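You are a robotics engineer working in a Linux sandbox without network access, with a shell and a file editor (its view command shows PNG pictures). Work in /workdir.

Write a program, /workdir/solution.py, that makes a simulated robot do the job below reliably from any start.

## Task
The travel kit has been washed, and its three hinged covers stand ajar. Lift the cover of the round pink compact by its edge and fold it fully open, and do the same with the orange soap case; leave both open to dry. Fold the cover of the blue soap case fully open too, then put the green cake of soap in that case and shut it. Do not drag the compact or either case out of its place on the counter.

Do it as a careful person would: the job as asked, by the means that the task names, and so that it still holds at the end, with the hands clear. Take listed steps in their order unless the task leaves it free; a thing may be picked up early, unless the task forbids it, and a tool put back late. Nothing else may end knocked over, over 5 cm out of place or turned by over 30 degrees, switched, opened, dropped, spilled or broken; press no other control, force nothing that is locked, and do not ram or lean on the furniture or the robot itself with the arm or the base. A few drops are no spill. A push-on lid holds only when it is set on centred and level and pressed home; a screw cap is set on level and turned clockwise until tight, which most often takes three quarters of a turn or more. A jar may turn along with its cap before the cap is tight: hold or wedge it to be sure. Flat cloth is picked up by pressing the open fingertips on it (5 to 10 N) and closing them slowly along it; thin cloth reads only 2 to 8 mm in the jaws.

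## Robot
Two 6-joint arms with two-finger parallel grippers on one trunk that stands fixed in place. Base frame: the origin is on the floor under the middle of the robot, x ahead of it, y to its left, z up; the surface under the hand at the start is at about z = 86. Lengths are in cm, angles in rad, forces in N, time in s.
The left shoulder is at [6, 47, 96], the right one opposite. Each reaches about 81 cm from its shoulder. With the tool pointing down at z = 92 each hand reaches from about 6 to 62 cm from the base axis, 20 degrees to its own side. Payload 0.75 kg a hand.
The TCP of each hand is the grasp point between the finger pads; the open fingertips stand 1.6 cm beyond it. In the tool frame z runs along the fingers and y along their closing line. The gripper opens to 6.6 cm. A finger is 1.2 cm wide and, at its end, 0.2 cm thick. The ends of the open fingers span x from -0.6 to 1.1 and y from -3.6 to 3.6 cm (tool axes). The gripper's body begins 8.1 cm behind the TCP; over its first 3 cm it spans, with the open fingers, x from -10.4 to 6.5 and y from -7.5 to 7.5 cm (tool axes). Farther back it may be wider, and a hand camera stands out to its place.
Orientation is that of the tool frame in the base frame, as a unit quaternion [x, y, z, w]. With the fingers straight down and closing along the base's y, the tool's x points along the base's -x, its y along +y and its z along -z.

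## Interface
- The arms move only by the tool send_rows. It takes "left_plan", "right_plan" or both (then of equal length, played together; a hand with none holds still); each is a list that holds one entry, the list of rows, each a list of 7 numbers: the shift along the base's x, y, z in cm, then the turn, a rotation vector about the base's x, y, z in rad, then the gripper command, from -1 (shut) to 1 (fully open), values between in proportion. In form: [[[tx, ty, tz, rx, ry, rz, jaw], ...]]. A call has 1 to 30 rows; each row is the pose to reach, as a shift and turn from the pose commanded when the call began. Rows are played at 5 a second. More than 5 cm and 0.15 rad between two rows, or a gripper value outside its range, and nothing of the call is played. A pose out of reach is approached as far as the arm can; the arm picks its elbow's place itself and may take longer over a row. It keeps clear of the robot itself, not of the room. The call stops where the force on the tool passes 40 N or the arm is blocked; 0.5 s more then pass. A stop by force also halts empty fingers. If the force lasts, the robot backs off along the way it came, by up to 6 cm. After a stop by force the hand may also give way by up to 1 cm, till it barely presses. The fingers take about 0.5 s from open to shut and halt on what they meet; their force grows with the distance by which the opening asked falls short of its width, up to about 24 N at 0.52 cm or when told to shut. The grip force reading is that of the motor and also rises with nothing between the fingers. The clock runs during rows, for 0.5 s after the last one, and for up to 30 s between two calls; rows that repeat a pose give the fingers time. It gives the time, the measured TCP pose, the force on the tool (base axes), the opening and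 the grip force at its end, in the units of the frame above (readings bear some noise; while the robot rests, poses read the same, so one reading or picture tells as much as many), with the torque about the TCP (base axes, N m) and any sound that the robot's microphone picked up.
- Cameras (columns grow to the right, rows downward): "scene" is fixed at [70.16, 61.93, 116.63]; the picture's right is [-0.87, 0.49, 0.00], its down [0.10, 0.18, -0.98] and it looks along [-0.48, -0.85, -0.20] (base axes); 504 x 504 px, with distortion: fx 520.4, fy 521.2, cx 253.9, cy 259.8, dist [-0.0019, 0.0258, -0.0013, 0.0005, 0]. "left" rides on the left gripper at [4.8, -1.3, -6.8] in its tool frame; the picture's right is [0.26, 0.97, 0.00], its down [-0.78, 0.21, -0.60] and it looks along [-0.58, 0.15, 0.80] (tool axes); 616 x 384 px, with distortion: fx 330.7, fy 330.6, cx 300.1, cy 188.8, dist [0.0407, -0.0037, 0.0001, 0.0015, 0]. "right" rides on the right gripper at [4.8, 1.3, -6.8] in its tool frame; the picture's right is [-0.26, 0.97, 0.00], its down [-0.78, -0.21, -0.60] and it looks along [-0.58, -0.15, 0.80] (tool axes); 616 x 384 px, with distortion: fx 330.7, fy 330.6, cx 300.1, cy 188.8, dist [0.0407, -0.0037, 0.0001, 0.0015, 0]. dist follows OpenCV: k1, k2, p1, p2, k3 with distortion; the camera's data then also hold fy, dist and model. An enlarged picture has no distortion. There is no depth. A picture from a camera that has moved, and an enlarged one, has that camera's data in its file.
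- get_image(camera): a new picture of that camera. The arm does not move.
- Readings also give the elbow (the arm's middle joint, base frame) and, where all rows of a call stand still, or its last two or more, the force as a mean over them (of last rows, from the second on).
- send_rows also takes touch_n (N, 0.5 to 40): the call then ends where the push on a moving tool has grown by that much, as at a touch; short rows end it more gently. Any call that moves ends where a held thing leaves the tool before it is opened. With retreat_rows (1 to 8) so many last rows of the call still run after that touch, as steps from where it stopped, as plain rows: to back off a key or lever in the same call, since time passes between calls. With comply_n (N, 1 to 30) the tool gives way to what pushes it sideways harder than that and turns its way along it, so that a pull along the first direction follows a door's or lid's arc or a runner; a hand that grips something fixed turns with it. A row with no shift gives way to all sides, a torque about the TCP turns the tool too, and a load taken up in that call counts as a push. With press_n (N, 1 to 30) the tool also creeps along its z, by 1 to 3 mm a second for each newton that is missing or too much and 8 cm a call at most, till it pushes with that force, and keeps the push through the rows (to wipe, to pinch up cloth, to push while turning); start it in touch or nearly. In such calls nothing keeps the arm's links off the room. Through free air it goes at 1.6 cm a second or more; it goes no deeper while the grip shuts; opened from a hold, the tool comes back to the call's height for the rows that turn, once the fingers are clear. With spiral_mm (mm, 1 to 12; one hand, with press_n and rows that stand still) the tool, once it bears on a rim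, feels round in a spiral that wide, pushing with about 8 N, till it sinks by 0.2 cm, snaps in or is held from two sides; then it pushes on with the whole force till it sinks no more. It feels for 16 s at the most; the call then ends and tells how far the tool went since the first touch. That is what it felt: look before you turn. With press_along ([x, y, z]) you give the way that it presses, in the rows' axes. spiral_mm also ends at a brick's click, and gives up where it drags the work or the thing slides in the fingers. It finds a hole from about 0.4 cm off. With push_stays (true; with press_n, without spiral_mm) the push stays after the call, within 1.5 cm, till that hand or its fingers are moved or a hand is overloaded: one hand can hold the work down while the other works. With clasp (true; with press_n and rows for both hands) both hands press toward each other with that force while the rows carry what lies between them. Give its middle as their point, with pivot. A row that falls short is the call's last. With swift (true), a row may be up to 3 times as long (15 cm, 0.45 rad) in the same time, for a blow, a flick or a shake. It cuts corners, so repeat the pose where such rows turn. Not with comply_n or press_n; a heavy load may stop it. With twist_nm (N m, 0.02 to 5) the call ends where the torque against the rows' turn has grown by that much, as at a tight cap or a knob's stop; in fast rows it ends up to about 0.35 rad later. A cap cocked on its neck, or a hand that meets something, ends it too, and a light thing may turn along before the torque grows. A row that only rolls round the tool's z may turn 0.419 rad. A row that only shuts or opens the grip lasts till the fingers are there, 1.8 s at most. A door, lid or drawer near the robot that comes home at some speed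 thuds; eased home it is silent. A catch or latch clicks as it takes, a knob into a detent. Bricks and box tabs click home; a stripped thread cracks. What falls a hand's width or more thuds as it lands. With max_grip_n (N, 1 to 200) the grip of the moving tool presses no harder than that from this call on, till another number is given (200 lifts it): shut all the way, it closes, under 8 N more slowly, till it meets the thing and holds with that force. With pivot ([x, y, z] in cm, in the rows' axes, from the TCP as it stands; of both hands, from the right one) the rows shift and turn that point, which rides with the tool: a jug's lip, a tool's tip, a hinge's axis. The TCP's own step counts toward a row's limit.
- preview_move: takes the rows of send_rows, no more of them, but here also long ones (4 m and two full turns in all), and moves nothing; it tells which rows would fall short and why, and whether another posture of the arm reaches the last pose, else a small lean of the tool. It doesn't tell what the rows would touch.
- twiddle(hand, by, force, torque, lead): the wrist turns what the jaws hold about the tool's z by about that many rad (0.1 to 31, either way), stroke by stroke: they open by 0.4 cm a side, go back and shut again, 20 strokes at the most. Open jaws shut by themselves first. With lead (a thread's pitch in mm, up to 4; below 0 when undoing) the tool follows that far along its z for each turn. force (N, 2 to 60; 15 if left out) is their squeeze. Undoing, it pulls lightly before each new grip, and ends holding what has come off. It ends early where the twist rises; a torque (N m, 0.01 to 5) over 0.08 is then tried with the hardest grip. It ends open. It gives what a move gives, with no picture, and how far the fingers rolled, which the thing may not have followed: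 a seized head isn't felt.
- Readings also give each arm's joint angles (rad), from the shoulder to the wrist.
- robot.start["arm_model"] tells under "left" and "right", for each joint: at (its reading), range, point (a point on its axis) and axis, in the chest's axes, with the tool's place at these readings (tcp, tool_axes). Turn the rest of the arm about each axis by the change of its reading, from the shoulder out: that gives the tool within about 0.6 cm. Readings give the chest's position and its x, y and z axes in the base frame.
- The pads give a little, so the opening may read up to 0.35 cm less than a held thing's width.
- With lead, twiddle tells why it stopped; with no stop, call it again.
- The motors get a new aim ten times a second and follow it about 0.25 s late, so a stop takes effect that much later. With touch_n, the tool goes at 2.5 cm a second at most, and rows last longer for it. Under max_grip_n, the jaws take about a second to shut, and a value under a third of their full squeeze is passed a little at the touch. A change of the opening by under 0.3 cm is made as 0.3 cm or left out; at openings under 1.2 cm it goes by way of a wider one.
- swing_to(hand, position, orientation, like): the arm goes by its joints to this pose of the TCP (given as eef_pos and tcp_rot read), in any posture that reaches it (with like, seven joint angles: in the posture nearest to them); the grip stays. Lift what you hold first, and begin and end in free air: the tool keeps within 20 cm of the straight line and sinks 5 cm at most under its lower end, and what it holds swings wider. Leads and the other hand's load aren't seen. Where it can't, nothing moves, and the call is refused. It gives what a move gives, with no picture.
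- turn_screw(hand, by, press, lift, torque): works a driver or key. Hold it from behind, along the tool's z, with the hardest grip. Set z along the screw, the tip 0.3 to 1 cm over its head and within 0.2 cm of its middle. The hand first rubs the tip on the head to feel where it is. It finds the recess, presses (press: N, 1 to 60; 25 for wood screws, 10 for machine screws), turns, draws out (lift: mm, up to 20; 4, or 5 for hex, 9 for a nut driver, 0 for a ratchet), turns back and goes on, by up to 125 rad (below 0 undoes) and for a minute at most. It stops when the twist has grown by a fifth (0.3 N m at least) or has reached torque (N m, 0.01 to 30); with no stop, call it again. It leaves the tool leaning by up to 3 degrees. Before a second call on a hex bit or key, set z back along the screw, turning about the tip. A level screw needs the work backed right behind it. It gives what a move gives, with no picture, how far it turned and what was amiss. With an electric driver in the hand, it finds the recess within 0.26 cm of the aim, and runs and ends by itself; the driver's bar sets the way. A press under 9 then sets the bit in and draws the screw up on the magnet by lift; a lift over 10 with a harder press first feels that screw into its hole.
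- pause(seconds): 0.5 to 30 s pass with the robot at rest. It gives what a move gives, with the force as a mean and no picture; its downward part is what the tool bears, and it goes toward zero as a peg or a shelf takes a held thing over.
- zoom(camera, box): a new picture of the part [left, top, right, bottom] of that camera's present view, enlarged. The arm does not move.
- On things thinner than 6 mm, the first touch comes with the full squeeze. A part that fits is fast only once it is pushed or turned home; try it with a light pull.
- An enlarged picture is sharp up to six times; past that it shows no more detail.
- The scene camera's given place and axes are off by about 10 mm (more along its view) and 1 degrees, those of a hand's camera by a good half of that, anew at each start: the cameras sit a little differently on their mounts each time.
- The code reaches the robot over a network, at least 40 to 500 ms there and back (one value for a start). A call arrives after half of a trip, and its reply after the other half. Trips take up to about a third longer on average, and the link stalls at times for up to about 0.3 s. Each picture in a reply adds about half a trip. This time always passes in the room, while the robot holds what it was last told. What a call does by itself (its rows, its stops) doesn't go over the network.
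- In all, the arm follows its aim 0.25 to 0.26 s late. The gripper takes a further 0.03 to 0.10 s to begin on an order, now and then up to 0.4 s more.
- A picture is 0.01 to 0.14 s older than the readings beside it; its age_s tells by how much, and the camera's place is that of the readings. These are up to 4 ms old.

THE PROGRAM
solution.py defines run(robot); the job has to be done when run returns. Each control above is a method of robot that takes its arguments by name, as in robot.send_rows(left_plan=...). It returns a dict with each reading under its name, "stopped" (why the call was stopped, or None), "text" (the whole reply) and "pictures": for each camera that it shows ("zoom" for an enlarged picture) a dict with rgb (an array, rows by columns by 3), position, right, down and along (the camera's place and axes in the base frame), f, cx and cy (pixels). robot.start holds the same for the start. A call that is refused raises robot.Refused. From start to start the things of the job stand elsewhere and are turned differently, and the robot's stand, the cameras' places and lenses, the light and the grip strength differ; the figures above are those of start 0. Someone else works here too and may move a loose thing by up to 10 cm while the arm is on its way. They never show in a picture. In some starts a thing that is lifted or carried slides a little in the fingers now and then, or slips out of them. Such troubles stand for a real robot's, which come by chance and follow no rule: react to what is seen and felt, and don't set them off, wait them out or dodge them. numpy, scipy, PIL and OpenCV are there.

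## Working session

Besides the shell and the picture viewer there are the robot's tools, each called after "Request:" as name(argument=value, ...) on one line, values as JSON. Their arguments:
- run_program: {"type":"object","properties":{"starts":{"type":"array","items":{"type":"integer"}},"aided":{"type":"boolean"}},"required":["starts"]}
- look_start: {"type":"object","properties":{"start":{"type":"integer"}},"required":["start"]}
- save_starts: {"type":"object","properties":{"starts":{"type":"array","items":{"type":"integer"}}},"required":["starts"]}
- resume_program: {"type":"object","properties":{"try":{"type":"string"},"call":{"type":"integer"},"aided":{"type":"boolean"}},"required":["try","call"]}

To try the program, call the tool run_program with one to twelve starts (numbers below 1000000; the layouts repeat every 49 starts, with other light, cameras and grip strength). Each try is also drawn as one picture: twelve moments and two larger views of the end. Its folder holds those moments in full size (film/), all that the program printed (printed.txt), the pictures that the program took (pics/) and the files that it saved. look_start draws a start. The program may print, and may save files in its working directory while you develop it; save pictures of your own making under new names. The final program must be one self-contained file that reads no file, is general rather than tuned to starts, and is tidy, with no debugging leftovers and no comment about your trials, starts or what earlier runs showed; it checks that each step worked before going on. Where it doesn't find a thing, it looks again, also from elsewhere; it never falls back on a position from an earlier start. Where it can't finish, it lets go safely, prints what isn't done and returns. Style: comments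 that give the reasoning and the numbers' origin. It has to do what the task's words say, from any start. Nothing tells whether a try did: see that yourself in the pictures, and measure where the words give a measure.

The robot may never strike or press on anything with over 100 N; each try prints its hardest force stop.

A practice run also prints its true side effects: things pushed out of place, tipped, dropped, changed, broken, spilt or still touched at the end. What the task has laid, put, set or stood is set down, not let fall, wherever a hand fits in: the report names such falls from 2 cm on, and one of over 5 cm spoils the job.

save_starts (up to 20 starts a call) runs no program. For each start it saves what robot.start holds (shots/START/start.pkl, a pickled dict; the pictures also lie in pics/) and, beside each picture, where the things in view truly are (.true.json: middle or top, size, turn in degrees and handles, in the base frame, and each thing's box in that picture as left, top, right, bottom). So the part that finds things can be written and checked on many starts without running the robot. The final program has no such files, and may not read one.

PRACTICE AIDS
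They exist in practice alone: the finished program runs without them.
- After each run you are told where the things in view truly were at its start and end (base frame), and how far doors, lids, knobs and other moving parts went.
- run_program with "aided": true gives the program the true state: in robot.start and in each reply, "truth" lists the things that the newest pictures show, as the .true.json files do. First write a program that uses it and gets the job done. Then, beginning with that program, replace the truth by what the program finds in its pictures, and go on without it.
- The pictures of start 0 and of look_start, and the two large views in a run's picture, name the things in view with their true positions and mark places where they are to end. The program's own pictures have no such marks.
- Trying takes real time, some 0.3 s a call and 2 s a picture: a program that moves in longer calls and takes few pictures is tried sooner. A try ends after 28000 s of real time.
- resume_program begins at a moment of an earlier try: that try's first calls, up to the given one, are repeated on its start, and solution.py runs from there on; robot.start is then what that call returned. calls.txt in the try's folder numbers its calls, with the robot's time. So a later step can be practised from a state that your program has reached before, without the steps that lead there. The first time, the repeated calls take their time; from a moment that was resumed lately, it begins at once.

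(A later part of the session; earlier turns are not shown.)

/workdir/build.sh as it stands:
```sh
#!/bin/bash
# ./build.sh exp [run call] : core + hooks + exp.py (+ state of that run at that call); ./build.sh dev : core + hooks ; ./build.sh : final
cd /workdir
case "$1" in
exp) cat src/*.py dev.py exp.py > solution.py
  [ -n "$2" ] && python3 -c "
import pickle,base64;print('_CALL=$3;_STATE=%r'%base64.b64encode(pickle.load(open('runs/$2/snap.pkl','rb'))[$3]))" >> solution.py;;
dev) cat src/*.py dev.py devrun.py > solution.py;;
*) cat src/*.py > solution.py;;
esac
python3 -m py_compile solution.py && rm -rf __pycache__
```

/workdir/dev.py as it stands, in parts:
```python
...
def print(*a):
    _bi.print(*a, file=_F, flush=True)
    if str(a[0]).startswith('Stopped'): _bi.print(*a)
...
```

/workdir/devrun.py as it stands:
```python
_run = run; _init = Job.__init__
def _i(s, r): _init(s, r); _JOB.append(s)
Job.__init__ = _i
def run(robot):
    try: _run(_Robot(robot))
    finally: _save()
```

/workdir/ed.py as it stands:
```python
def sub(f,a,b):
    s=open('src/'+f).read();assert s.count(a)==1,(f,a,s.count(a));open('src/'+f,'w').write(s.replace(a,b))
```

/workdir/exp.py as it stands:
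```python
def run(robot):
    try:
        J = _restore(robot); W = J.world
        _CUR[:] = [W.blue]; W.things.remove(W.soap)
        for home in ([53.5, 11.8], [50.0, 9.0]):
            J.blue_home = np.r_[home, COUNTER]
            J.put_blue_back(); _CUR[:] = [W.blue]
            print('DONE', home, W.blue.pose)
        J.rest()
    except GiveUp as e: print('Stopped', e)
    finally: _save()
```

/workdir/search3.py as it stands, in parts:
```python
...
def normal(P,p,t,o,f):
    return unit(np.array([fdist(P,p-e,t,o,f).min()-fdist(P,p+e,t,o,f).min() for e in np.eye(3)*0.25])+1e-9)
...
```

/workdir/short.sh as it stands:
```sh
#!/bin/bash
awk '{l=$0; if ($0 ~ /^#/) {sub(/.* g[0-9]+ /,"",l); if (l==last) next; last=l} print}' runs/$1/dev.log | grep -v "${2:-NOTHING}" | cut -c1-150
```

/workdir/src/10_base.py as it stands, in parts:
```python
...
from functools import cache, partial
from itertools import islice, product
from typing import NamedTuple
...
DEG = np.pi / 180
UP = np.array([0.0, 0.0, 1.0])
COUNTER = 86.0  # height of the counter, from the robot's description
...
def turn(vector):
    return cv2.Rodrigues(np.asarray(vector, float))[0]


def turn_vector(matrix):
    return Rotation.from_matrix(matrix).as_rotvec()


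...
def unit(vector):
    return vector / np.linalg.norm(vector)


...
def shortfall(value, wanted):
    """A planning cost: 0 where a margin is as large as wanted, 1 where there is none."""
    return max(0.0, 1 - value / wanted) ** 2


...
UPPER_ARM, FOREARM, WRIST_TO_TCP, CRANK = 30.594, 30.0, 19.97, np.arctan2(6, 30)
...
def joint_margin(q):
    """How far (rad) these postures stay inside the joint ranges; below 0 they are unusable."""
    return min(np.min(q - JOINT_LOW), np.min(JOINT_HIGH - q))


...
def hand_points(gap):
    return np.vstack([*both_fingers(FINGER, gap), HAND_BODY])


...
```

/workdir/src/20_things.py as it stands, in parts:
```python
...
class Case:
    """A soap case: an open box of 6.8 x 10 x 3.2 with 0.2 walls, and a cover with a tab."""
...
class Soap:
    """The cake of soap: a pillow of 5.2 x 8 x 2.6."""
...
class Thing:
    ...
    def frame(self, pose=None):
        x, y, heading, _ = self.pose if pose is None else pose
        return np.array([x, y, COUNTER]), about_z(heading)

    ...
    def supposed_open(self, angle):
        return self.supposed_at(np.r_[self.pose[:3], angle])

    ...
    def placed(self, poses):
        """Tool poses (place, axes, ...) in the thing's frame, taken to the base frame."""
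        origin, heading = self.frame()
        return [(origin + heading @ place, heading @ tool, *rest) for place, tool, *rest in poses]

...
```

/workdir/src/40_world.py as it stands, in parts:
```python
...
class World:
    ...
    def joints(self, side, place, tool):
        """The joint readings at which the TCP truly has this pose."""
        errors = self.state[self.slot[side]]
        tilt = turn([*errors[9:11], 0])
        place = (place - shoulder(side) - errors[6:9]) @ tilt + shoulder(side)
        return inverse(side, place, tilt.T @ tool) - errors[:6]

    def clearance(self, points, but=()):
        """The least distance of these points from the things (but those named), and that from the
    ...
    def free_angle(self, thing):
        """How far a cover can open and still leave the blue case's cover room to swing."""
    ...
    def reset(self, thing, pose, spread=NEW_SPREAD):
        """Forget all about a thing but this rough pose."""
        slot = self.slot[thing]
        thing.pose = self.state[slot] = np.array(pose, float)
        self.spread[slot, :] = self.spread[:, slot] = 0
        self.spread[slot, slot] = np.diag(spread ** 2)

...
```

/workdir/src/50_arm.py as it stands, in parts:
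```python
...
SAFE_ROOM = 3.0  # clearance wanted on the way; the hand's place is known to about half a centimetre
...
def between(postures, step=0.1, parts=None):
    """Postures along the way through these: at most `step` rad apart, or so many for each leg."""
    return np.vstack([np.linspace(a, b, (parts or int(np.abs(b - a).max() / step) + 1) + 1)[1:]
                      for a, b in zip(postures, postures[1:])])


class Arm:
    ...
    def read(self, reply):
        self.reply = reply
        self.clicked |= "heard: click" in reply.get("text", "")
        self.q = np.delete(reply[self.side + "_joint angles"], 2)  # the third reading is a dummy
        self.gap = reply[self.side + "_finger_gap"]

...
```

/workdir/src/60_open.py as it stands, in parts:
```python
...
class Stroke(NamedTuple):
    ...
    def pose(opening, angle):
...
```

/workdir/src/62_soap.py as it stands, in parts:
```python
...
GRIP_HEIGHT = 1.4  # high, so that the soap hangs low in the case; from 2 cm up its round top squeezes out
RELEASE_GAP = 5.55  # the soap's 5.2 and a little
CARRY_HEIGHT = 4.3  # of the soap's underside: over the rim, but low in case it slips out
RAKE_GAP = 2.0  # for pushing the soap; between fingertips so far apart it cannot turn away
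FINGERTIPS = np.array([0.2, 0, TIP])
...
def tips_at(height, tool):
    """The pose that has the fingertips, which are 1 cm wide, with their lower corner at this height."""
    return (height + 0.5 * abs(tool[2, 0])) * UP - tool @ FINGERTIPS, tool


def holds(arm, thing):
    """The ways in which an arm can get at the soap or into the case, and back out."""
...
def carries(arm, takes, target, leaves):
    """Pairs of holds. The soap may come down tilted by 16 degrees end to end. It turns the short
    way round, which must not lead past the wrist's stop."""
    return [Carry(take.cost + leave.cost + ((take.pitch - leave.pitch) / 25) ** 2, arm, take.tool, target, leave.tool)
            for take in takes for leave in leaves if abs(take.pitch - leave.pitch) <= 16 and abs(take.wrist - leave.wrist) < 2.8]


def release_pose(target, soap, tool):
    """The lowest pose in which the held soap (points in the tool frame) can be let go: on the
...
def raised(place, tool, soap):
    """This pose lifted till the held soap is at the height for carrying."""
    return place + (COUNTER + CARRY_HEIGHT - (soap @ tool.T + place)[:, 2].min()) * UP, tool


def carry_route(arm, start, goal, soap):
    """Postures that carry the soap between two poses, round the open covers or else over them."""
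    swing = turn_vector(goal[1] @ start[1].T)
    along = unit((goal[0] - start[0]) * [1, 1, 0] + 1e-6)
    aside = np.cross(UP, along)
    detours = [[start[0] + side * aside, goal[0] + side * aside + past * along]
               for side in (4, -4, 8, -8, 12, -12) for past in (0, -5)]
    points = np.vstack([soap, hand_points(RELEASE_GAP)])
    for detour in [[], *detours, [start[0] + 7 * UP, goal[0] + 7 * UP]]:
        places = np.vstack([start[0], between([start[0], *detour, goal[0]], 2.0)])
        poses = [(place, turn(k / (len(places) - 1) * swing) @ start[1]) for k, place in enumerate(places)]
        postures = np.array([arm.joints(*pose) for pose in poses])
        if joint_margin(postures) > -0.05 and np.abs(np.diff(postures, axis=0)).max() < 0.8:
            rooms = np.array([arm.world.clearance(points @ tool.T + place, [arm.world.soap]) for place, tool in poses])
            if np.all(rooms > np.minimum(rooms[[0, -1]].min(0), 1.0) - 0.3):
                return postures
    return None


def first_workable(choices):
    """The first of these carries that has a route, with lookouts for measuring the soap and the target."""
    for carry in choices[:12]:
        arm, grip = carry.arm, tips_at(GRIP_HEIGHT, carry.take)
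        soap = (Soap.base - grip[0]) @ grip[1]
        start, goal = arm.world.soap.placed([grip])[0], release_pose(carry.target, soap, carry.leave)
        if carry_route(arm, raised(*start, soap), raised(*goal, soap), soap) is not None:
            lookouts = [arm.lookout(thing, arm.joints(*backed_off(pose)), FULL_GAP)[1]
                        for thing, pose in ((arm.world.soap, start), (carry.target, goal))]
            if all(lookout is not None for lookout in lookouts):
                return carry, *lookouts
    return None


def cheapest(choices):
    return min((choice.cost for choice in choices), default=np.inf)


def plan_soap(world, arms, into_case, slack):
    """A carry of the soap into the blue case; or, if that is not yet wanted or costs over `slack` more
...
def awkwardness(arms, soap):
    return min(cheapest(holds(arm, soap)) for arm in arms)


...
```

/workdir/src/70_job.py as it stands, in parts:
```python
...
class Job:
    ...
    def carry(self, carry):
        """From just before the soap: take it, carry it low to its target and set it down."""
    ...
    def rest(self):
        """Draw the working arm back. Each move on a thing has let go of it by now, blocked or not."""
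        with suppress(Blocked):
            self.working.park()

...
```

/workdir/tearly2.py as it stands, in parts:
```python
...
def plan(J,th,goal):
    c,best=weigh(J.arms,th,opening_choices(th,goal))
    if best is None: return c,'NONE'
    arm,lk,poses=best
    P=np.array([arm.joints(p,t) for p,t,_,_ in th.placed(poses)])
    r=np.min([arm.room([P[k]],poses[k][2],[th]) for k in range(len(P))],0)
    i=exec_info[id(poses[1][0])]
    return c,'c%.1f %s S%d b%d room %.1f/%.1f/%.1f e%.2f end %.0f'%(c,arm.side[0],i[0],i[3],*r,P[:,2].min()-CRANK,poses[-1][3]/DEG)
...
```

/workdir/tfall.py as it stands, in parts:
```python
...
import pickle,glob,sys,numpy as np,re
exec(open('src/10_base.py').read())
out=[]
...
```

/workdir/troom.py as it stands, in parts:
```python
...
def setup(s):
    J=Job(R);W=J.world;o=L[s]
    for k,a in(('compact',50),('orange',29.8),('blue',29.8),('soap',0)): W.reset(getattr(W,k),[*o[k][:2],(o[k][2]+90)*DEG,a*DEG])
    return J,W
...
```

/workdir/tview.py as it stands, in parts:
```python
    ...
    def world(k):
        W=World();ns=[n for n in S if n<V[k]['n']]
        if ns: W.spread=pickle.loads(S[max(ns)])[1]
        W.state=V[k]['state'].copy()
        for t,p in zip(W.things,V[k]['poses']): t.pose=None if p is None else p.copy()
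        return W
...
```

View /tmp/v327.png

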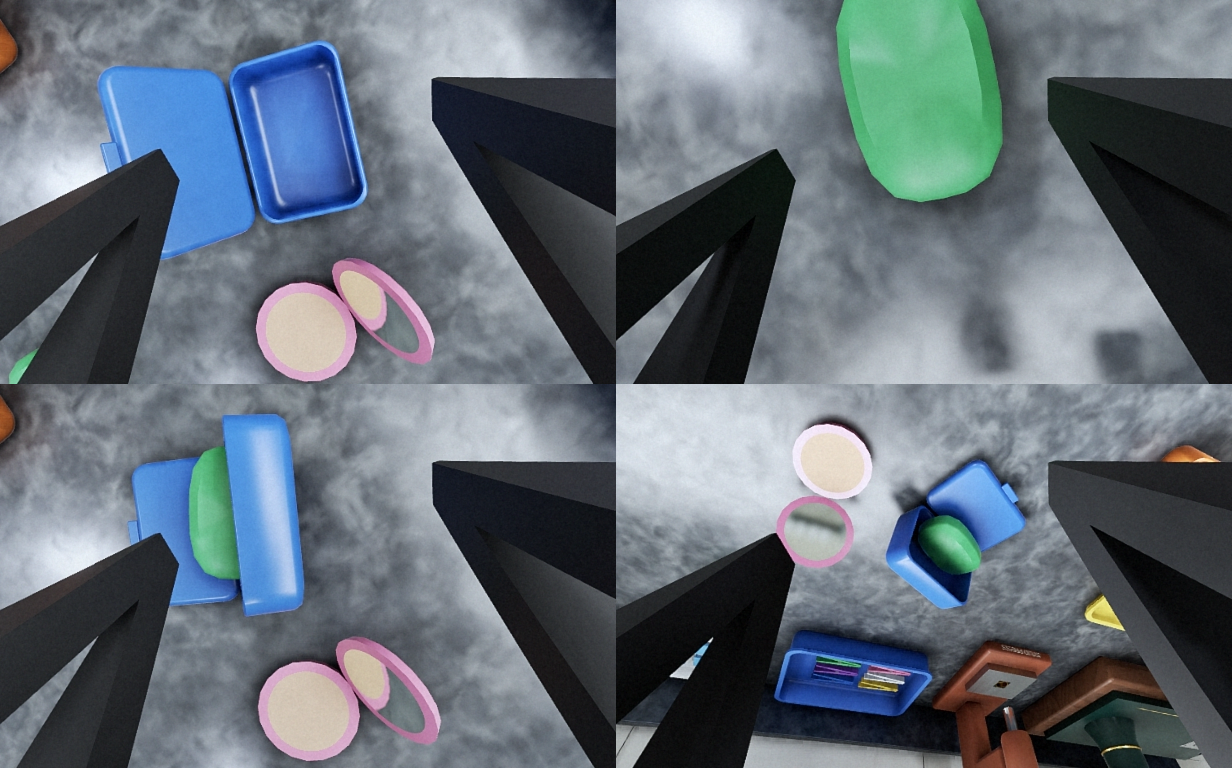

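```bash
cd /workdir && cp solution.py solution_055.py && cp -r src src_bak_1230d && ./build.sh dev
```

```text
(no output)
```

Request:
run_program(starts=[327], aided=true)

```text
start 327: the program ran to its end; ended at 400 s after 188 calls; force stops 0; side effects: none; picture: runs/056_start327/film.png
truly, at the start (base frame, cm): compact lid middle [51.0, -20.0, 90.0], turned to 50.0 degrees (shut 0.0, open 125.0); soap case lid middle [56.3, -8.4, 91.5], turned to 29.8 degrees (shut 0.0, open 130.0); soap case lid middle [40.2, 13.0, 91.5], turned to 29.8 degrees (shut 0.0, open 130.0); cake of soap middle [31.5, -13.2, 87.3], turned -12.0 degrees; soap case middle [57.0, -8.6, 87.6], turned 72.0 degrees; soap case middle [39.5, 13.0, 87.6], turned -90.0 degrees; powder compact middle [49.5, -20.0, 86.5], turned -90.0 degrees; measuring jug middle [59.4, -45.0, 93.2], turned -60.0 degrees; press stud middle [51.6, 21.5, 86.7], turned -96.0 degrees; press stud middle [51.5, 24.2, 86.7], turned -100.0 degrees; press stud middle [54.1, 21.6, 86.7], turned -91.0 degrees; stud tray middle [53.9, 23.0, 86.7], turned -90.0 degrees; press stud middle [54.1, 24.4, 86.7], turned -100.0 degrees; dosing cup middle [69.4, -29.0, 89.0], turned 0.0 degrees
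truly, at the end (base frame, cm): compact lid middle [54.6, -20.1, 89.8], turned to 125.0 degrees (shut 0.0, open 125.0); soap case lid middle [56.3, -8.9, 89.8], turned to -0.0 degrees (shut 0.0, open 130.0); soap case lid middle [45.6, 13.2, 91.6], turned to 130.0 degrees (shut 0.0, open 130.0); cake of soap middle [56.1, -8.8, 87.7], turned 67.0 degrees; soap case middle [56.3, -8.9, 87.6], turned 69.0 degrees; measuring jug middle [59.4, -45.0, 93.2], turned -60.0 degrees; press stud middle [51.5, 24.2, 86.7], turned -100.0 degrees; folded glasses middle [56.4, -67.0, 88.1], turned -85.0 degrees; powder compact middle [48.9, -20.2, 86.5], turned -89.0 degrees; press stud middle [51.6, 21.5, 86.7], turned -96.0 degrees
truly, parts that move: compact lid turns from 0 (shut) to 125 (open) degrees: 50 at the start, 49.9 to 125 on the way, 125 at the end; soap case lid turns from 0 (shut) to 130 (open) degrees: 29.8 at the start, 29.8 to 29.8 on the way, 29.8 at the end; soap case lid turns from 0 (shut) to 130 (open) degrees: 29.8 at the start, 29.8 to 29.8 on the way, 29.8 at the end; peg jaw turns from 0 (shut) to 22 (open) degrees: -0 at the start, -0 to -0 on the way, -0 at the end; peg jaw turns from 0 (shut) to 22 (open) degrees: -0 at the start, -0 to -0 on the way, -0 at the end; peg jaw turns from 0 (shut) to 22 (open) degrees: -0 at the start, -0 to -0 on the way, -0 at the end; peg jaw turns from 0 (shut) to 22 (open) degrees: -0 at the start, -0 to -0 on the way, -0 at the end; soap case lid turns from 0 (shut) to 130 (open) degrees: 50 at the start, 50 to 50 on the way, 50 at the end
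```

```bash
cd /workdir && cat > probe.py <<'E'
def run(robot):
    s = robot.start
    print('stopped', s.get('stopped'))
    print({k: v for k, v in s.items() if k.startswith('right') and 'elbow' not in k})
    print(s.get('text', '')[:500])
    for t in s.get('truth') or []:
        if 'soap' in t['name']: print(t['name'], t['centre'], t.get('yaw'), t.get('tilt'), t.get('now'))
E
cp probe.py solution.py; ./short.sh 056_start327 | tail -32 | cut -c1-220; sed -n 128,150p runs/056_start327/calls.txt | tr '\n' ';'
```

```text
#118 e[1 0 3] gap 5.4/5.4 F[-3 -2 -8] g0 56.3 -9 87.6 68 0 130 |
 #123 view 22 blue case q 0.88 seen 0.94 est [ 55.62  -9.64  68.   130.32] chg [-0.01 -0.02  0.02] true [56.3, -9.0, 87.6, 68.0, 0, 130.0]
plan soap right cost 0.33 direct
#124 e[ 0 -2 -1] gap 6.6/6.6 F[4 2 7] g0 31.5 -13.2 87.3 -12 0 0 | 56.3 -9 87.6 68 0 130 |
 #125 view 23 blue case q 0.77 seen 0.88 est [ 55.65  -9.64  68.07 130.3 ] chg [ 0.05 -0.01  0.03] true [56.3, -9.0, 87.6, 68.0, 0, 130.0]
 #128 view 24 soap q 0.85 seen 1.00 est [ 30.84 -13.68 -11.38   0.  ] chg [-0.    0.06 -0.15] true [31.5, -13.2, 87.3, -12.0, 0, 0]
 #130 entry 25 soap q 0.83 seen 0.64 est [ 30.86 -13.59 -10.96   0.  ] chg [ 0.02  0.07 -0.18] true [31.5, -13.2, 87.3, -12.0, 0, 0]
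#134 e[-1 -1 -2] gap 5.1/0.0 F[ -1  -2 -11] g13 31.5 -13.4 91.5 -11 1 0 | 56.3 -9 87.6 68 0 130 |
#136 e[-2  1 -3] gap 5.1/0.0 F[4 3 6] g13 56.1 -9 91.5 68 1 0 | 56.3 -9 87.6 68 0 130 |
 #137 in hand 26 q 0.77 seen 0.55 [-0.09 -0.06 -0.07] [ 0.13 -3.42  0.58]
#138 e[-1  1 -1] gap 5.1/0.0 F[5 3 6] g13 56.1 -8.9 90 68 0 0 | 56.3 -9 87.6 68 0 130 |
#139 e[ 0  1 -3] gap 5.1/0.0 F[5 3 5] g14 56.2 -8.9 88.9 68 0 0 | 56.3 -9 87.6 68 0 130 |
#142 e[0 2 0] gap 5.2/5.1 F[-2 -2 -9] g0 55.9 -8.7 87.7 67 0 0 | 56.1 -8.9 87.6 69 0 129.6 |
 #147 view 27 blue case q 0.78 seen 0.88 est [ 55.52  -9.5   68.44 129.72] chg [-0.01  0.    0.06] true [56.1, -8.9, 87.6, 69.0, 0, 129.6]
soap in case True
plan blue case right [-1.    0.    6.6  66.    1.29  0.03  8.31 10.53]
#150 e[-2 -2 -3] gap 6.6/6.6 F[ -6 -14   1] g0 56.1 -8.9 87.6 69 0 129.6 |
 #151 view 28 blue case q 0.91 seen 1.00 est [ 55.57  -9.44  68.21 129.84] chg [ 0.04  0.05 -0.06] true [56.1, -8.9, 87.6, 69.0, 0, 129.6]
 #153 entry 29 blue case q 0.93 seen 0.64 est [ 55.66  -9.4   68.1  129.9 ] chg [0.12 0.04 0.02] true [56.1, -8.9, 87.6, 69.0, 0, 129.6]
#156 e[-1  1 -2] gap 6.6/6.6 F[-13 -13   0] g0 56.2 -8.9 87.6 68 0 54.1 |
#157 e[-1  0 -1] gap 6.6/6.6 F[10 11 -5] g0 56.2 -8.9 87.6 68 0 53.9 |
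 #160 view 30 blue case q 0.82 seen 1.00 est [55.79 -9.46 68.31 56.17] chg [-0.03 -0.01 -0.14] true [56.2, -8.9, 87.6, 68.0, 0, 53.9]
plan blue case right [-1.    0.    0.   43.    1.08  0.03  1.97  6.13]
 #165 view 31 blue case q 0.94 seen 0.98 est [55.67 -9.4  68.36 54.26] chg [-0.19  0.09 -0.01] true [56.2, -8.9, 87.6, 68.0, 0, 53.9]
 #168 entry 32 blue case q 0.96 seen 0.51 est [55.67 -9.38 68.63 53.71] chg [0.01 0.02 0.01] true [56.2, -8.9, 87.6, 68.0, 0, 53.9]
#171 e[-2  0  2] gap 0.0/0.0 F[-8 -4  7] g17 56.2 -8.8 87.6 69 0 2.3 |
  #172 ['heard: click', 'click']
#172 e[ 3  0 11] gap 0.0/0.0 F[-12  -4   6] g18 56.3 -8.8 87.6 69 0 -0 |
#173 e[ 0 -1  0] gap 0.0/0.0 F[-2  0 -9] g17 56.3 -8.9 87.6 69 0 -0 |
 #177 view 33 blue case q 0.97 seen 1.00 est [55.8  -9.43 68.49  0.69] chg [ 0.   -0.    0.01] true [56.3, -8.9, 87.6, 69.0, 0, -0.0]
 #181 view 34 pink compact q 0.75 seen 1.00 est [ 48.26 -20.8  -89.22 123.93] chg [-0.61 -0.21  0.03] true [48.9, -20.2, 86.5, -89.0, 0, 125.0]
 #186 view 35 orange case q 0.76 seen 0.89 est [ 38.99  12.91 -89.83 130.6 ] chg [-0.01 -0.02  0.05] true [39.6, 13.2, 87.6, -90.0, 0, 130.0]
128 254.0 s get_image;129 256.3 s send_rows;130 256.4 s get_image;131 257.7 s send_rows;132 259.3 s send_rows;133 261.4 s send_rows;134 263.6 s send_rows;135 267.8 s send_rows;136 272.0 s send_rows;137 272.1 s get_image;138 273.9 s send_rows;139 275.2 s send_rows;140 276.6 s send_rows;141 278.0 s send_rows;142 279.2 s send_rows;143 280.6 s send_rows;144 281.8 s send_rows;145 283.7 s send_rows;146 285.4 s send_rows;147 285.4 s get_image;148 303.4 s send_rows;149 307.6 s send_rows;150 309.2 s send_rows;
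```

Request:
resume_program(try="runs/055_start327", call=138, aided=true)

```text
start 327: the program ran to its end; ended at 279 s after 0 calls; force stops 0; side effects: soap cake is still touched; picture: runs/057_start327/film.png
truly, at the start (base frame, cm): compact lid middle [51.0, -20.0, 90.0], turned to 50.0 degrees (shut 0.0, open 125.0); soap case lid middle [56.3, -8.4, 91.5], turned to 29.8 degrees (shut 0.0, open 130.0); soap case lid middle [40.2, 13.0, 91.5], turned to 29.8 degrees (shut 0.0, open 130.0); cake of soap middle [31.5, -13.2, 87.3], turned -12.0 degrees; soap case middle [57.0, -8.6, 87.6], turned 72.0 degrees; soap case middle [39.5, 13.0, 87.6], turned -90.0 degrees; powder compact middle [49.5, -20.0, 86.5], turned -90.0 degrees; measuring jug middle [59.4, -45.0, 93.2], turned -60.0 degrees; press stud middle [51.6, 21.5, 86.7], turned -96.0 degrees; press stud middle [51.5, 24.2, 86.7], turned -100.0 degrees; press stud middle [54.1, 21.6, 86.7], turned -91.0 degrees; stud tray middle [53.9, 23.0, 86.7], turned -90.0 degrees; press stud middle [54.1, 24.4, 86.7], turned -100.0 degrees; dosing cup middle [69.4, -29.0, 89.0], turned 0.0 degrees
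truly, at the end (base frame, cm): compact lid middle [54.8, -20.0, 89.8], turned to 125.0 degrees (shut 0.0, open 125.0); soap case lid middle [50.8, -6.8, 91.6], turned to 130.0 degrees (shut 0.0, open 130.0); soap case lid middle [45.7, 13.0, 91.6], turned to 130.0 degrees (shut 0.0, open 130.0); cake of soap middle [44.9, -10.7, 98.3], turned -64.0 degrees; soap case middle [56.5, -8.9, 87.6], turned 69.0 degrees; powder compact middle [49.1, -20.1, 86.5], turned -89.0 degrees; soap case middle [39.6, 13.1, 87.6], turned -91.0 degrees; thimble middle [48.9, 50.0, 87.1], turned 0.0 degrees; press stud middle [51.6, 21.5, 86.7], turned -96.0 degrees; measuring jug middle [59.4, -45.0, 93.2], turned -60.0 degrees; press stud middle [54.1, 21.6, 86.7], turned -91.0 degrees; stud tray middle [53.9, 23.0, 86.7], turned -90.0 degrees; clothes peg middle [81.1, -11.9, 86.9], turned -92.0 degrees; press stud middle [51.5, 24.2, 86.7], turned -100.0 degrees; clothes peg middle [81.2, -3.4, 86.9], turned -88.0 degrees; press stud middle [54.1, 24.4, 86.7], turned -100.0 degrees
truly, parts that move: compact lid turns from 0 (shut) to 125 (open) degrees: 50 at the start, 49.9 to 125 on the way, 125 at the end; soap case lid turns from 0 (shut) to 130 (open) degrees: 29.8 at the start, 29.8 to 29.8 on the way, 29.8 at the end; soap case lid turns from 0 (shut) to 130 (open) degrees: 29.8 at the start, 29.8 to 29.8 on the way, 29.8 at the end; peg jaw turns from 0 (shut) to 22 (open) degrees: -0 at the start, -0 to -0 on the way, -0 at the end; peg jaw turns from 0 (shut) to 22 (open) degrees: -0 at the start, -0 to -0 on the way, -0 at the end; peg jaw turns from 0 (shut) to 22 (open) degrees: -0 at the start, -0 to -0 on the way, -0 at the end; peg jaw turns from 0 (shut) to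 22 (open) degrees: -0 at the start, -0 to -0 on the way, -0 at the end; soap case lid turns from 0 (shut) to 130 (open) degrees: 29.8 at the start, 29.8 to 29.8 on the way, 29.8 at the end
stopped None
{'right_eef_pos': [45.4, -11.34, 100.93], 'right_tcp_rot': [0.499, 0.812, 0.182, -0.244], 'right_wrist_force': [-19.6, -11.9, -5.6], 'right_moment': [0.07, 0.2, 0.08], 'right_finger_gap': 5.08, 'right_gripper_force': 13.5, 'right_joint angles': [0.518, 0.532, 0.0, 1.093, 0.618, 1.447, 1.562], "right joints allow a turn about the tool's z of": [1.396, -4.538]}
time_s: 279.1
left_eef_pos: [27.81, 47.04, 115.41]
left_tcp_rot: [-0.004, 1.0, 0.0, 0.009]
left_wrist_force: [1.0, -0.7, -0.1]
left_moment: [0.05, -0.02, -0.01]
left_finger_gap: 6.56
left_gripper_force: 0.0
left_joint angles: [-0.003, -0.426, 0.0, 1.67, 0.0, 1.88, 0.003]
left_elbow: [-1.0, 46.98, 125.8]
right_eef_pos: [45.4, -11.34, 100.93]
right_tcp_rot: [0.499, 0.812, 0.182, -0.244]
right_wrist_force: [-19.6, -11.9, -5.6]
right_moment: [0.07, 0.2, 0.08]
right_finger_gap: 5.08
right_gripper_for
soap case lid [50.8, -6.8, 91.6] None None 130.0
soap case lid [45.7, 13.0, 91.6] None None 130.0
cake of soap [44.8, -10.7, 98.3] -64.0 1 None
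soap case [56.5, -8.9, 87.6] 69.0 0 None
soap case [39.6, 13.1, 87.6] -91.0 0 None
```

Request:
resume_program(try="runs/055_start327", call=139, aided=true)

```text
start 327: the program ran to its end; ended at 283 s after 0 calls; force stops 0; side effects: soap cake is still touched; picture: runs/058_start327/film.png
truly, at the start (base frame, cm): compact lid middle [51.0, -20.0, 90.0], turned to 50.0 degrees (shut 0.0, open 125.0); soap case lid middle [56.3, -8.4, 91.5], turned to 29.8 degrees (shut 0.0, open 130.0); soap case lid middle [40.2, 13.0, 91.5], turned to 29.8 degrees (shut 0.0, open 130.0); cake of soap middle [31.5, -13.2, 87.3], turned -12.0 degrees; soap case middle [57.0, -8.6, 87.6], turned 72.0 degrees; soap case middle [39.5, 13.0, 87.6], turned -90.0 degrees; powder compact middle [49.5, -20.0, 86.5], turned -90.0 degrees; measuring jug middle [59.4, -45.0, 93.2], turned -60.0 degrees; press stud middle [51.6, 21.5, 86.7], turned -96.0 degrees; press stud middle [51.5, 24.2, 86.7], turned -100.0 degrees; press stud middle [54.1, 21.6, 86.7], turned -91.0 degrees; stud tray middle [53.9, 23.0, 86.7], turned -90.0 degrees; press stud middle [54.1, 24.4, 86.7], turned -100.0 degrees; dosing cup middle [69.4, -29.0, 89.0], turned 0.0 degrees
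truly, at the end (base frame, cm): compact lid middle [54.8, -20.0, 89.8], turned to 125.0 degrees (shut 0.0, open 125.0); soap case lid middle [50.8, -6.8, 91.6], turned to 130.0 degrees (shut 0.0, open 130.0); soap case lid middle [45.7, 13.0, 91.6], turned to 130.0 degrees (shut 0.0, open 130.0); cake of soap middle [56.4, -9.0, 91.3], turned -111.0 degrees; soap case middle [56.5, -8.9, 87.6], turned 69.0 degrees; powder compact middle [49.1, -20.1, 86.5], turned -89.0 degrees; soap case middle [39.6, 13.1, 87.6], turned -91.0 degrees; press stud middle [51.6, 21.5, 86.7], turned -96.0 degrees; stud tray middle [53.9, 23.0, 86.7], turned -90.0 degrees; stud press middle [79.4, 14.0, 97.3], turned -90.0 degrees; measuring jug middle [59.4, -45.0, 93.2], turned -60.0 degrees; press stud middle [51.5, 24.2, 86.7], turned -100.0 degrees; thread spool middle [50.9, 44.0, 88.6], turned 0.0 degrees; thimble middle [48.9, 50.0, 87.1], turned 0.0 degrees; tailor chalk middle [49.9, 35.9, 86.3], turned 20.0 degrees; leather tab middle [51.9, 60.0, 86.2], turned -86.0 degrees
truly, parts that move: compact lid turns from 0 (shut) to 125 (open) degrees: 50 at the start, 50 to 125 on the way, 125 at the end; soap case lid turns from 0 (shut) to 130 (open) degrees: 29.8 at the start, 29.8 to 29.8 on the way, 29.8 at the end; soap case lid turns from 0 (shut) to 130 (open) degrees: 29.8 at the start, 29.8 to 29.8 on the way, 29.8 at the end; soap case lid turns from 0 (shut) to 130 (open) degrees: 130 at the start, 130 to 130 on the way, 130 at the end; soap case lid turns from 0 (shut) to 130 (open) degrees: 130 at the start, 130 to 130 on the way, 130 at the end
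stopped None
{'right_eef_pos': [56.33, -10.05, 93.75], 'right_tcp_rot': [0.787, 0.536, 0.252, -0.17], 'right_wrist_force': [26.4, 12.5, -0.3], 'right_moment': [-0.03, 0.37, 0.13], 'right_finger_gap': 5.08, 'right_gripper_force': 13.7, 'right_joint angles': [0.517, 0.681, 0.0, 1.075, 0.468, 0.934, 2.265], "right joints allow a turn about the tool's z of": [0.698, -5.236]}
time_s: 283.1
left_eef_pos: [27.81, 47.04, 115.41]
left_tcp_rot: [-0.004, 1.0, 0.0, 0.009]
left_wrist_force: [1.0, -0.7, -0.1]
left_moment: [0.05, -0.01, -0.01]
left_finger_gap: 6.56
left_gripper_force: 0.0
left_joint angles: [-0.003, -0.426, 0.0, 1.67, 0.0, 1.88, 0.003]
left_elbow: [-1.0, 46.98, 125.8]
right_eef_pos: [56.33, -10.05, 93.75]
right_tcp_rot: [0.787, 0.536, 0.252, -0.17]
right_wrist_force: [26.4, 12.5, -0.3]
right_moment: [-0.03, 0.37, 0.13]
right_finger_gap: 5.08
right_gripper_forc
soap case lid [50.8, -6.8, 91.6] None None 130.0
soap case lid [45.7, 13.0, 91.6] None None 130.0
cake of soap [56.4, -9.0, 91.3] -111.0 1 None
soap case [56.5, -8.9, 87.6] 69.0 0 None
soap case [39.6, 13.1, 87.6] -91.0 0 None
```

```bash
cd /workdir; ./build.sh; cat tearly2.py; ls *.py | tr '\n' ' '; ls shots | wc -l
```

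```text
from troom import *
def plan(J,th,goal):
    c,best=weigh(J.arms,th,opening_choices(th,goal))
    if best is None: return c,'NONE'
    arm,lk,poses=best
    P=np.array([arm.joints(p,t) for p,t,_,_ in th.placed(poses)])
    r=np.min([arm.room([P[k]],poses[k][2],[th]) for k in range(len(P))],0)
    i=exec_info[id(poses[1][0])]
    return c,'c%.1f %s S%d b%d room %.1f/%.1f/%.1f e%.2f end %.0f'%(c,arm.side[0],i[0],i[3],*r,P[:,2].min()-CRANK,poses[-1][3]/DEG)
for s in range(int(sys.argv[1]),49,2):
    J,W=setup(s);t=time.time();now=plan(J,W.blue,HALF_OPEN)
    W.compact.pose[3]=125*DEG;W.orange.pose[3]=W.free_angle(W.orange)
    late=plan(J,W.blue,HALF_OPEN)
    if late[0]>2.5: print('L%d %s late: %s | early: %s  (%.0fs)'%(s,'EARLY' if late[0]>now[0]+5 else '     ',late[1],now[1],time.time()-t),flush=True)
ba.py ba2.py calib_fing.py calib_shape.py clutter.py col.py dev.py devrun.py ed.py exp.py exp_full.py exp_soap.py exp_var.py fing.py geo.py hist.py kin.py lay.py lg.py lib0.py mont.py plot.py probe.py reach.py search.py search2.py search3.py sm.py solution.py solution_050.py solution_055.py summ.py t1.py t2.py t3.py t4.py t5.py t6.py t7.py t78.py t8.py ta1.py ta2.py talt.py taudit.py tc.py tcol.py tcontact.py tcov.py tcov2.py tearly.py tearly2.py texit.py tfall.py tfam.py tfind.py tfind2.py tforce.py tj.py tk.py tl48.py tlag.py tmoved.py top.py topt.py tpath.py tplan.py tplan2.py tq.py tq2.py troom.py troom2.py troute.py troutes.py ts5.py ts6.py ts7.py ts8.py ts9.py tsearch.py tsearch2.py tself.py tself2.py tself3.py tself4.py tshift.py tshut.py tshut2.py tsoap.py tsoap2.py tstroke.py tsunk.py tused.py tv.py tview.py twhy.py vis0.py 60
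```

```bash
cd /workdir && cat troom.py | head -30; cat tsoap2.py; sed -n 120,160p dev.py
```

```text
"""best attainable room from things per layout and stroke"""
import pickle,sys,time,glob
exec(''.join(open(f).read() for f in sorted(glob.glob('src/*.py'))))
_d=open('dev.py').read();exec(_d[_d.index('exec_info = {}'):_d.index('_bp = best_plan')])
np.set_printoptions(precision=2,suppress=True,linewidth=200)
L=pickle.load(open('layouts.pkl','rb'))
class R: start=pickle.load(open('shots/0/start.pkl','rb'))
def options(J,th,choices):
    rows=[]
    for (c,poses),arm in product(choices,J.arms):
        info=exec_info[id(poses[1][0])]
        P=np.array([arm.joints(p,t) for p,t,_,_ in th.placed(poses)]);jerk=np.abs(np.diff(P[1:-1],axis=0)).max()
        if joint_margin(P)<0 or jerk>0.8: continue
        r=np.min([arm.room([P[k]],poses[k][2],[th]) for k in (0,1,-1,-2,*range(2,len(P)-2,3))],0)
        if min(r[1:])>LEAST_ROOM: rows.append((r[0],P[:,2].min()-CRANK,arm.side[0],info,r))
    return rows
def setup(s):
    J=Job(R);W=J.world;o=L[s]
    for k,a in(('compact',50),('orange',29.8),('blue',29.8),('soap',0)): W.reset(getattr(W,k),[*o[k][:2],(o[k][2]+90)*DEG,a*DEG])
    return J,W
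if __name__=='__main__':
  print(len(HAND_BODY))
  for s in [int(a) for a in sys.argv[1:]] or range(49):
    J,W=setup(s);line=''
    for th,angs in ((W.compact,[50]),(W.orange,[29.8,60]),(W.blue,[29.8,60])):
        goal=th.shape.full_open if th is W.blue else W.free_angle(th)
        for a in angs:
            th.pose[3]=a*DEG;rows=options(J,th,opening_choices(th,goal))
            b=[max([r for r in rows if r[1]>lim],key=lambda r:r[0],default=None) for lim in (0.65,0.4,0)]
            if b[0] is None or b[0][0]<1.2: line+=' | %s%d '%(th.name[4],a)+' '.join('-' if r is None else '%.1f(%s%d b%d)'%(r[0],r[2],r[3][0],r[3][3]) for r in b)
import pickle,sys,time,glob
exec(''.join(open(f).read() for f in sorted(glob.glob('src/*.py'))))
np.set_printoptions(precision=1,suppress=True,linewidth=200)
L=pickle.load(open('layouts.pkl','rb'))
class R: start=pickle.load(open('shots/0/start.pkl','rb'))
rng=np.random.default_rng(1);n=bad=0;print(L[17])
for s in list(range(49))*3:
    J=Job(R);W=J.world;o=L[s]
    for k,a in(('compact',125),('orange',130),('blue',130),('soap',0)): W.reset(getattr(W,k),[*o[k][:2],(o[k][2]+90)*DEG,a*DEG])
    p0=W.soap.pose.copy()
    for _ in range(50):
        a=rng.uniform(0,7);p=p0+[*(rng.uniform(4,10)*np.array([np.cos(a),np.sin(a)])),0,0];W.reset(W.soap,p);oo,h=W.soap.frame()
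        c=W.clearance(Soap.base@h.T+oo,[W.soap])
        if c[0]>1.0 and p[0]>18: break
    n+=1
    if not any(holds(a,W.soap) for a in J.arms): bad+=1;print(s,p[:2],c,end='; ')
print(bad,n)
    arm, lookout, poses = r = _bp(arms, thing, choices)
    print('plan', thing.name[4:], arm.side, np.round(_info(arm, thing, poses), 2)); return r
_pls = plan_soap
def plan_soap(world, *a):
    r = _pls(world, *a)
    if r is None: print('no hold'); return r
    carry = r[0]
    print('plan soap', carry.arm.side, 'cost %.2f' % carry.cost, 'direct' if carry.target is world.blue else carry.target.pose[:2]); return r
_mc = Job.move_cover
def _mc2(s, th, g):
    _CUR[:] = [th]; _mc(s, th, g); _CUR[:] = []
Job.move_cover = _mc2
_ps = Job.move_soap
def _ps2(s, *a, **k): _CUR[:] = [s.world.soap, s.world.blue]; return _ps(s, *a, **k)
Job.move_soap = _ps2
_lo = Job.leave_open
def _lo2(s): _CUR[:] = []; _lo(s)
Job.leave_open = _lo2
```

```bash
cd /workdir && cat > thigh.py <<'E'
"""how often the soap is carried high; argv: part(0/1) repeats"""
from troom import *
part,rep=int(sys.argv[1]),int(sys.argv[2])
def route_of(carry):
    arm,grip=carry.arm,tips_at(GRIP_HEIGHT,carry.take);soap=(Soap.base-grip[0])@grip[1]
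    start,goal=arm.world.soap.placed([grip])[0],release_pose(carry.target,soap,carry.leave)
    r=carry_route(arm,raised(*start,soap),raised(*goal,soap),soap)
    if r is None: return None
    P=[arm.pose(q) for q in r]
    return max((soap@t.T+p)[:,2].min() for p,t in P)-COUNTER, np.linalg.norm(np.diff([p for p,_ in P],axis=0),axis=1).sum()
tot=hi=st=0;t0=time.time()
for s in range(part,49,2):
    line=''
    for k in range(rep):
        rng=np.random.default_rng(s*100+k)
        J,W=setup(s)
        W.compact.pose[3]=125*DEG;W.orange.pose[3]=W.free_angle(W.orange)
        for th in (W.compact,W.orange,W.blue): W.reset(th,th.pose+np.r_[rng.normal(0,.5,2),rng.normal(0,3*DEG),0]*(k>0))
        if k%2:
            p0=W.soap.pose.copy()
            for _ in range(50):
                a=rng.uniform(0,7);W.reset(W.soap,p0+[*(rng.uniform(4,10)*np.array([np.cos(a),np.sin(a)])),0,0]);oo,h=W.soap.frame()
                if W.clearance(Soap.base@h.T+oo,[W.soap])[0]>1.0 and W.soap.pose[0]>18: break
        # as open_blue does
        now=awkwardness(J.arms,W.soap)
        with W.blue.supposed_open(Case.full_open): early=awkwardness(J.arms,W.soap)>now+2
        seq=[]
        for n in range(5):
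            into=not(early and n==0)
            if into: W.blue.pose[3]=130*DEG
            t=time.time();plan=plan_soap(W,J.arms,into,1.2+0.6*n);t=time.time()-t
            if plan is None: seq.append('nohold');break
            c=plan[0];h,l=route_of(c)
            seq.append('%s%s%s c%.1f l%.0f'%('HIGH ' if h>6 else '',c.arm.side[0],'D' if c.target is W.blue else 'S',c.cost,l)+(' (%.0fs)'%t if t>6 else ''))
            hi+=h>6
            if c.target is W.blue: break
            st+=1;W.reset(W.soap,c.target.pose)
        tot+=1;line+=' | '+', '.join(seq)
    if 'HIGH' in line or 'S' in line or 'nohold' in line: print('L%d'%s,line,flush=True)
print('total',tot,'high',hi,'staged',st,'%.0fs'%(time.time()-t0))
E
(timeout 550 python thigh.py 0 4 > /tmp/h0.txt 2>&1 &  timeout 550 python thigh.py 1 4 > /tmp/h1.txt 2>&1; wait); cat /tmp/h0.txt /tmp/h1.txt
```

```text
L14  | rD c0.1 l41 | HIGH rD c0.1 l37 | rD c0.1 l42 | rS c0.7 l5, HIGH rD c0.6 l30
L18  | lD c0.3 l39 | rS c0.6 l2, lD c0.4 l33 | lD c0.3 l39 | rS c0.3 l3, lD c0.3 l45
L26  | rS c0.0 l10, HIGH lD c1.3 l40 | lD c1.1 l31 | rS c0.0 l10, HIGH lD c1.3 l40 | rS c0.0 l4, HIGH lD c1.7 l42
L28  | rS c1.4 l11, HIGH lD c1.1 l31 | rS c0.7 l7, HIGH lD c1.7 l30 | rS c1.3 l11, HIGH lD c0.8 l31 | HIGH lD c1.1 l36
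L48  | rS c0.3 l3, HIGH lD c3.0 l35 | lD c2.5 l30 | rS c0.3 l3, HIGH lD c2.7 l35 | rS c0.2 l3 (7s), lD c3.2 l29
total 100 high 11 staged 12 258s
L3  | rD c0.5 l25 | rD c0.5 l30 | rD c0.6 l26 | lS c0.0 l8, rD c0.5 l35
L7  | rS c0.0 l10, lD c1.2 l23 | lD c0.8 l27 | rS c0.0 l10, lD c1.0 l24 | rS c0.1 l10, lD c0.9 l20
L9  | rD c1.3 l19 | rD c1.0 l14 | rD c0.5 l12 | rS c0.1 l2, HIGH lD c2.7 l30
L13  | rD c0.6 l23 | lS c0.1 l3, rD c0.6 l19 | rD c0.6 l23 | lS c0.1 l9, rD c0.6 l18
L15  | HIGH lD c0.2 l38 | HIGH lD c0.2 l45 | HIGH lD c0.2 l37 | HIGH lD c0.2 l44
L17  | lS c0.2 l5, lD c0.3 l32 | HIGH lD c0.1 l32 | lS c0.2 l5, lD c0.3 l40 | HIGH lD c0.1 l31
L21  | HIGH lD c0.4 l39 | HIGH lD c0.3 l44 | HIGH lD c0.4 l39 | HIGH lD c0.4 l33
L29  | rS c0.1 l11 (7s), lD c1.1 l26 | rS c0.1 l11, lD c0.6 l27 | rS c0.1 l11 (6s), lD c1.2 l26 | rS c1.4 l14, lD c0.7 l12
L33  | HIGH rD c0.6 l39 | HIGH rD c0.8 l35 | HIGH rD c0.5 l38 | rD c1.0 l35 (7s)
L39  | HIGH rD c0.1 l34 | HIGH rD c0.1 l38 | HIGH rD c0.0 l33 | HIGH rD c0.1 l31
L47  | lD c0.9 l35 | lD c0.4 l34 | lD c0.8 l35 | rS c0.0 l6, lD c1.2 l38
total 96 high 18 staged 14 268s
```

```bash
cd /workdir && python - <<'E'
from ed import sub
s=open('src/62_soap.py').read()
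a=s.index('def carry_route(');b=s.index('def first_workable(')
new='''def carry_route(arm, start, goal, soap):
    """Postures that carry the soap between two poses, low and round the open covers: soap that slipped
    over a cover would tip its case. An A* search from the goal, in steps of 2 cm and 0.2 rad."""
    world, way, swing = arm.world, start[0] - goal[0], turn_vector(start[1] @ goal[1].T)
    first = (int(np.linalg.norm(way) / 2) + 1, 0, int(np.linalg.norm(swing) / 0.2) + 1)
    grid = np.c_[way / first[0], 2 * unit(np.cross(UP, way + 1e-6)), np.zeros(3)]

    @cache
    def turned(k):
        tool = turn(k / first[2] * swing) @ goal[1]
        points = np.vstack([soap, hand_points(RELEASE_GAP)]) @ tool.T
        return tool, np.vstack([points[points[:, 2] + goal[0][2] < COUNTER + 12], points[::9]])  # covers stand under 11 cm

    @cache
    def at(node):
        place, (tool, points) = goal[0] + grid @ node, turned(node[2])
        return arm.joints(place, tool), world.clearance(points + place, [world.soap])

    least = np.minimum(np.minimum(at(first)[1], at((0, 0, 0))[1]), 1.0) - 0.3
    queue, done = [(0.0, 0.0, [(0, 0, 0)])], set()
    while queue and len(done) < SEARCH_STEPS:
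        _, cost, (node, *rest) = heappop(queue)
        if node in done:
            continue
        done.add(node)
        q, room = at(node)
        if joint_margin(q) < -0.05 or np.any(room < least) or (rest and np.abs(q - at(rest[0])[0]).max() > 0.8):
            continue
        if node == first:
            return np.array([at(passed)[0] for passed in (node, *rest)])
        cost += 3 * shortfall(room[0], SAFE_ROOM) + shortfall(room[1], SAFE_ROOM) + 3 * shortfall(q[2] - CRANK, 0.85)
        for step in product((-1, 0, 1), (-1, 0, 1), (0, 1)[:1 + (node[2] < first[2])]):
            after, length = np.add(node, step), np.linalg.norm(step)
            heappush(queue, (cost + length + 2 * np.linalg.norm(after - first), cost + length, [tuple(after), node, *rest]))
    return None


'''
open('src/62_soap.py','w').write(s[:a]+new+s[b:])
sub('62_soap.py','RAKE_GAP = 2.0','SEARCH_STEPS = 1500\nRAKE_GAP = 2.0')
sub('10_base.py','from itertools','from heapq import heappop, heappush\nfrom itertools')
E
cat > tlow.py <<'E'
from troom import *
import troom
for s in map(int,sys.argv[1:]):
    J,W=setup(s);W.compact.pose[3]=125*DEG;W.orange.pose[3]=W.free_angle(W.orange);W.blue.pose[3]=130*DEG
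    takes={a:holds(a,W.soap) for a in J.arms};leaves={a:holds(a,W.blue) for a in J.arms}
    pairs=sorted([c for a in J.arms for c in carries(a,takes[a],W.blue,leaves[a])],key=lambda c:c.cost)
    line='L%d'%s
    for c in pairs[:6]:
        arm,grip=c.arm,tips_at(GRIP_HEIGHT,c.take);soap=(Soap.base-grip[0])@grip[1]
        start,goal=W.soap.placed([grip])[0],release_pose(c.target,soap,c.leave)
        n=[0];cl=W.clearance
        def cc(*a): n[0]+=1;return cl(*a)
        W.clearance=cc;t=time.time();r=carry_route(arm,raised(*start,soap),raised(*goal,soap),soap);t=time.time()-t;del W.clearance
        line+=' | %s c%.1f n%d %.1fs '%(arm.side[0],c.cost,n[0],t)
        if r is not None:
            pts=np.vstack([soap,hand_points(RELEASE_GAP)]);P=[arm.pose(q) for q in between(r,parts=3)]
            rm=np.min([W.clearance(pts@t.T+p,[W.soap]) for p,t in P],0)
            line+='len %d room %.1f/%.1f bend %.2f'%(len(r),*rm,r[:,2].min()-CRANK)
    print(line,flush=True)
E
timeout 500 python tlow.py 0 14 15 17 21 33 39 26 28 48
```

```text
L0 | r c2.3 n15 0.0s len 11 room 1.1/6.2 bend 0.47 | r c2.3 n14 0.0s len 11 room 1.1/6.2 bend 0.43 | r c2.3 n15 0.0s len 11 room 1.1/6.2 bend 0.47 | r c2.3 n14 0.0s len 11 room 1.1/6.2 bend 0.43 | r c2.4 n16 0.0s len 11 room 1.1/6.2 bend 0.47 | r c2.6 n14 0.0s len 11 room 1.1/6.2 bend 0.43
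L14 | r c0.1 n165 0.2s len 16 room 0.6/10.8 bend 0.76 | r c0.1 n168 0.2s len 16 room 0.6/12.8 bend 0.74 | r c0.1 n172 0.2s len 16 room 0.6/12.8 bend 0.57 | r c0.1 n173 0.2s len 16 room 0.6/13.5 bend 0.55 | r c0.2 n172 0.3s len 16 room 0.6/8.8 bend 0.91 | r c0.2 n166 0.2s len 16 room 0.6/12.1 bend 0.89
L15 | l c0.2 n901 1.4s len 33 room 1.0/1.7 bend 0.84 | l c0.2 n871 1.3s len 33 room 1.1/2.5 bend 0.81 | l c0.3 n964 1.5s len 33 room 1.1/2.5 bend 0.99 | l c0.3 n835 1.2s len 33 room 0.8/1.6 bend 0.84 | l c0.3 n790 1.2s len 33 room 0.8/1.5 bend 0.81 | l c0.3 n929 1.4s len 33 room 1.1/1.9 bend 1.01
L17
L21 | l c0.4 n508 0.8s len 27 room 0.7/3.7 bend 0.80 | l c0.5 n500 0.8s len 27 room 0.7/3.8 bend 0.70 | l c0.7 n493 0.7s len 27 room 0.9/3.7 bend 0.75 | l c0.8 n528 0.8s len 27 room 0.8/3.8 bend 0.78 | l c0.8 n482 0.7s len 27 room 0.8/3.3 bend 0.73 | l c0.8 n468 0.7s len 27 room 0.9/3.5 bend 0.70
L33 | r c0.6 n150 0.2s  | r c0.6 n205 0.3s  | r c0.6 n156 0.2s  | r c0.6 n231 0.3s  | r c0.6 n466 0.7s len 24 room 0.7/0.7 bend 0.80 | r c0.6 n269 0.4s 
L39 | r c0.1 n320 0.5s len 17 room 0.7/13.9 bend 0.54 | r c0.1 n183 0.3s len 17 room 1.1/13.6 bend 0.55 | r c0.1 n298 0.4s len 17 room 0.7/12.7 bend 0.59 | r c0.1 n192 0.3s len 17 room 1.0/12.6 bend 0.73 | r c0.1 n311 0.5s len 19 room 0.8/10.1 bend 0.63 | r c0.1 n186 0.3s len 17 room 0.9/12.4 bend 0.90
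L26 | r c9.3 n50 0.1s len 14 room -0.0/2.5 bend 0.43 | r c9.3 n48 0.1s len 14 room -0.1/2.6 bend 0.47 | r c9.5 n38 0.1s len 14 room 0.1/2.6 bend 0.44 | r c10.2 n48 0.1s len 14 room -0.1/2.6 bend 0.47 | r c10.4 n38 0.1s len 14 room 0.1/2.6 bend 0.45 | r c10.8 n53 0.1s len 14 room -0.1/2.5 bend 0.37
L28 | r c2.9 n147 0.2s len 14 room 0.8/7.9 bend 0.70 | r c3.1 n158 0.3s len 14 room 0.8/7.5 bend 0.68 | r c3.3 n199 0.3s len 14 room 0.3/7.0 bend 0.69 | r c3.4 n190 0.3s len 14 room 0.4/8.3 bend 0.84 | r c3.6 n204 0.4s len 14 room 0.3/6.7 bend 0.80 | r c3.6 n176 0.3s len 14 room 0.6/8.1 bend 0.64
L48 | l c4.8 n174 0.3s len 13 room 0.5/4.8 bend 0.18 | l c4.9 n203 0.3s len 13 room -0.2/4.1 bend 0.21 | l c4.9 n102 0.2s len 13 room 0.6/4.4 bend 0.45 | l c5.2 n90 0.1s len 13 room 0.1/4.6 bend 0.52 | l c5.3 n170 0.3s len 13 room 0.3/4.4 bend 0.20 | l c5.6 n57 0.1s len 13 room 0.6/4.6 bend 0.46
```

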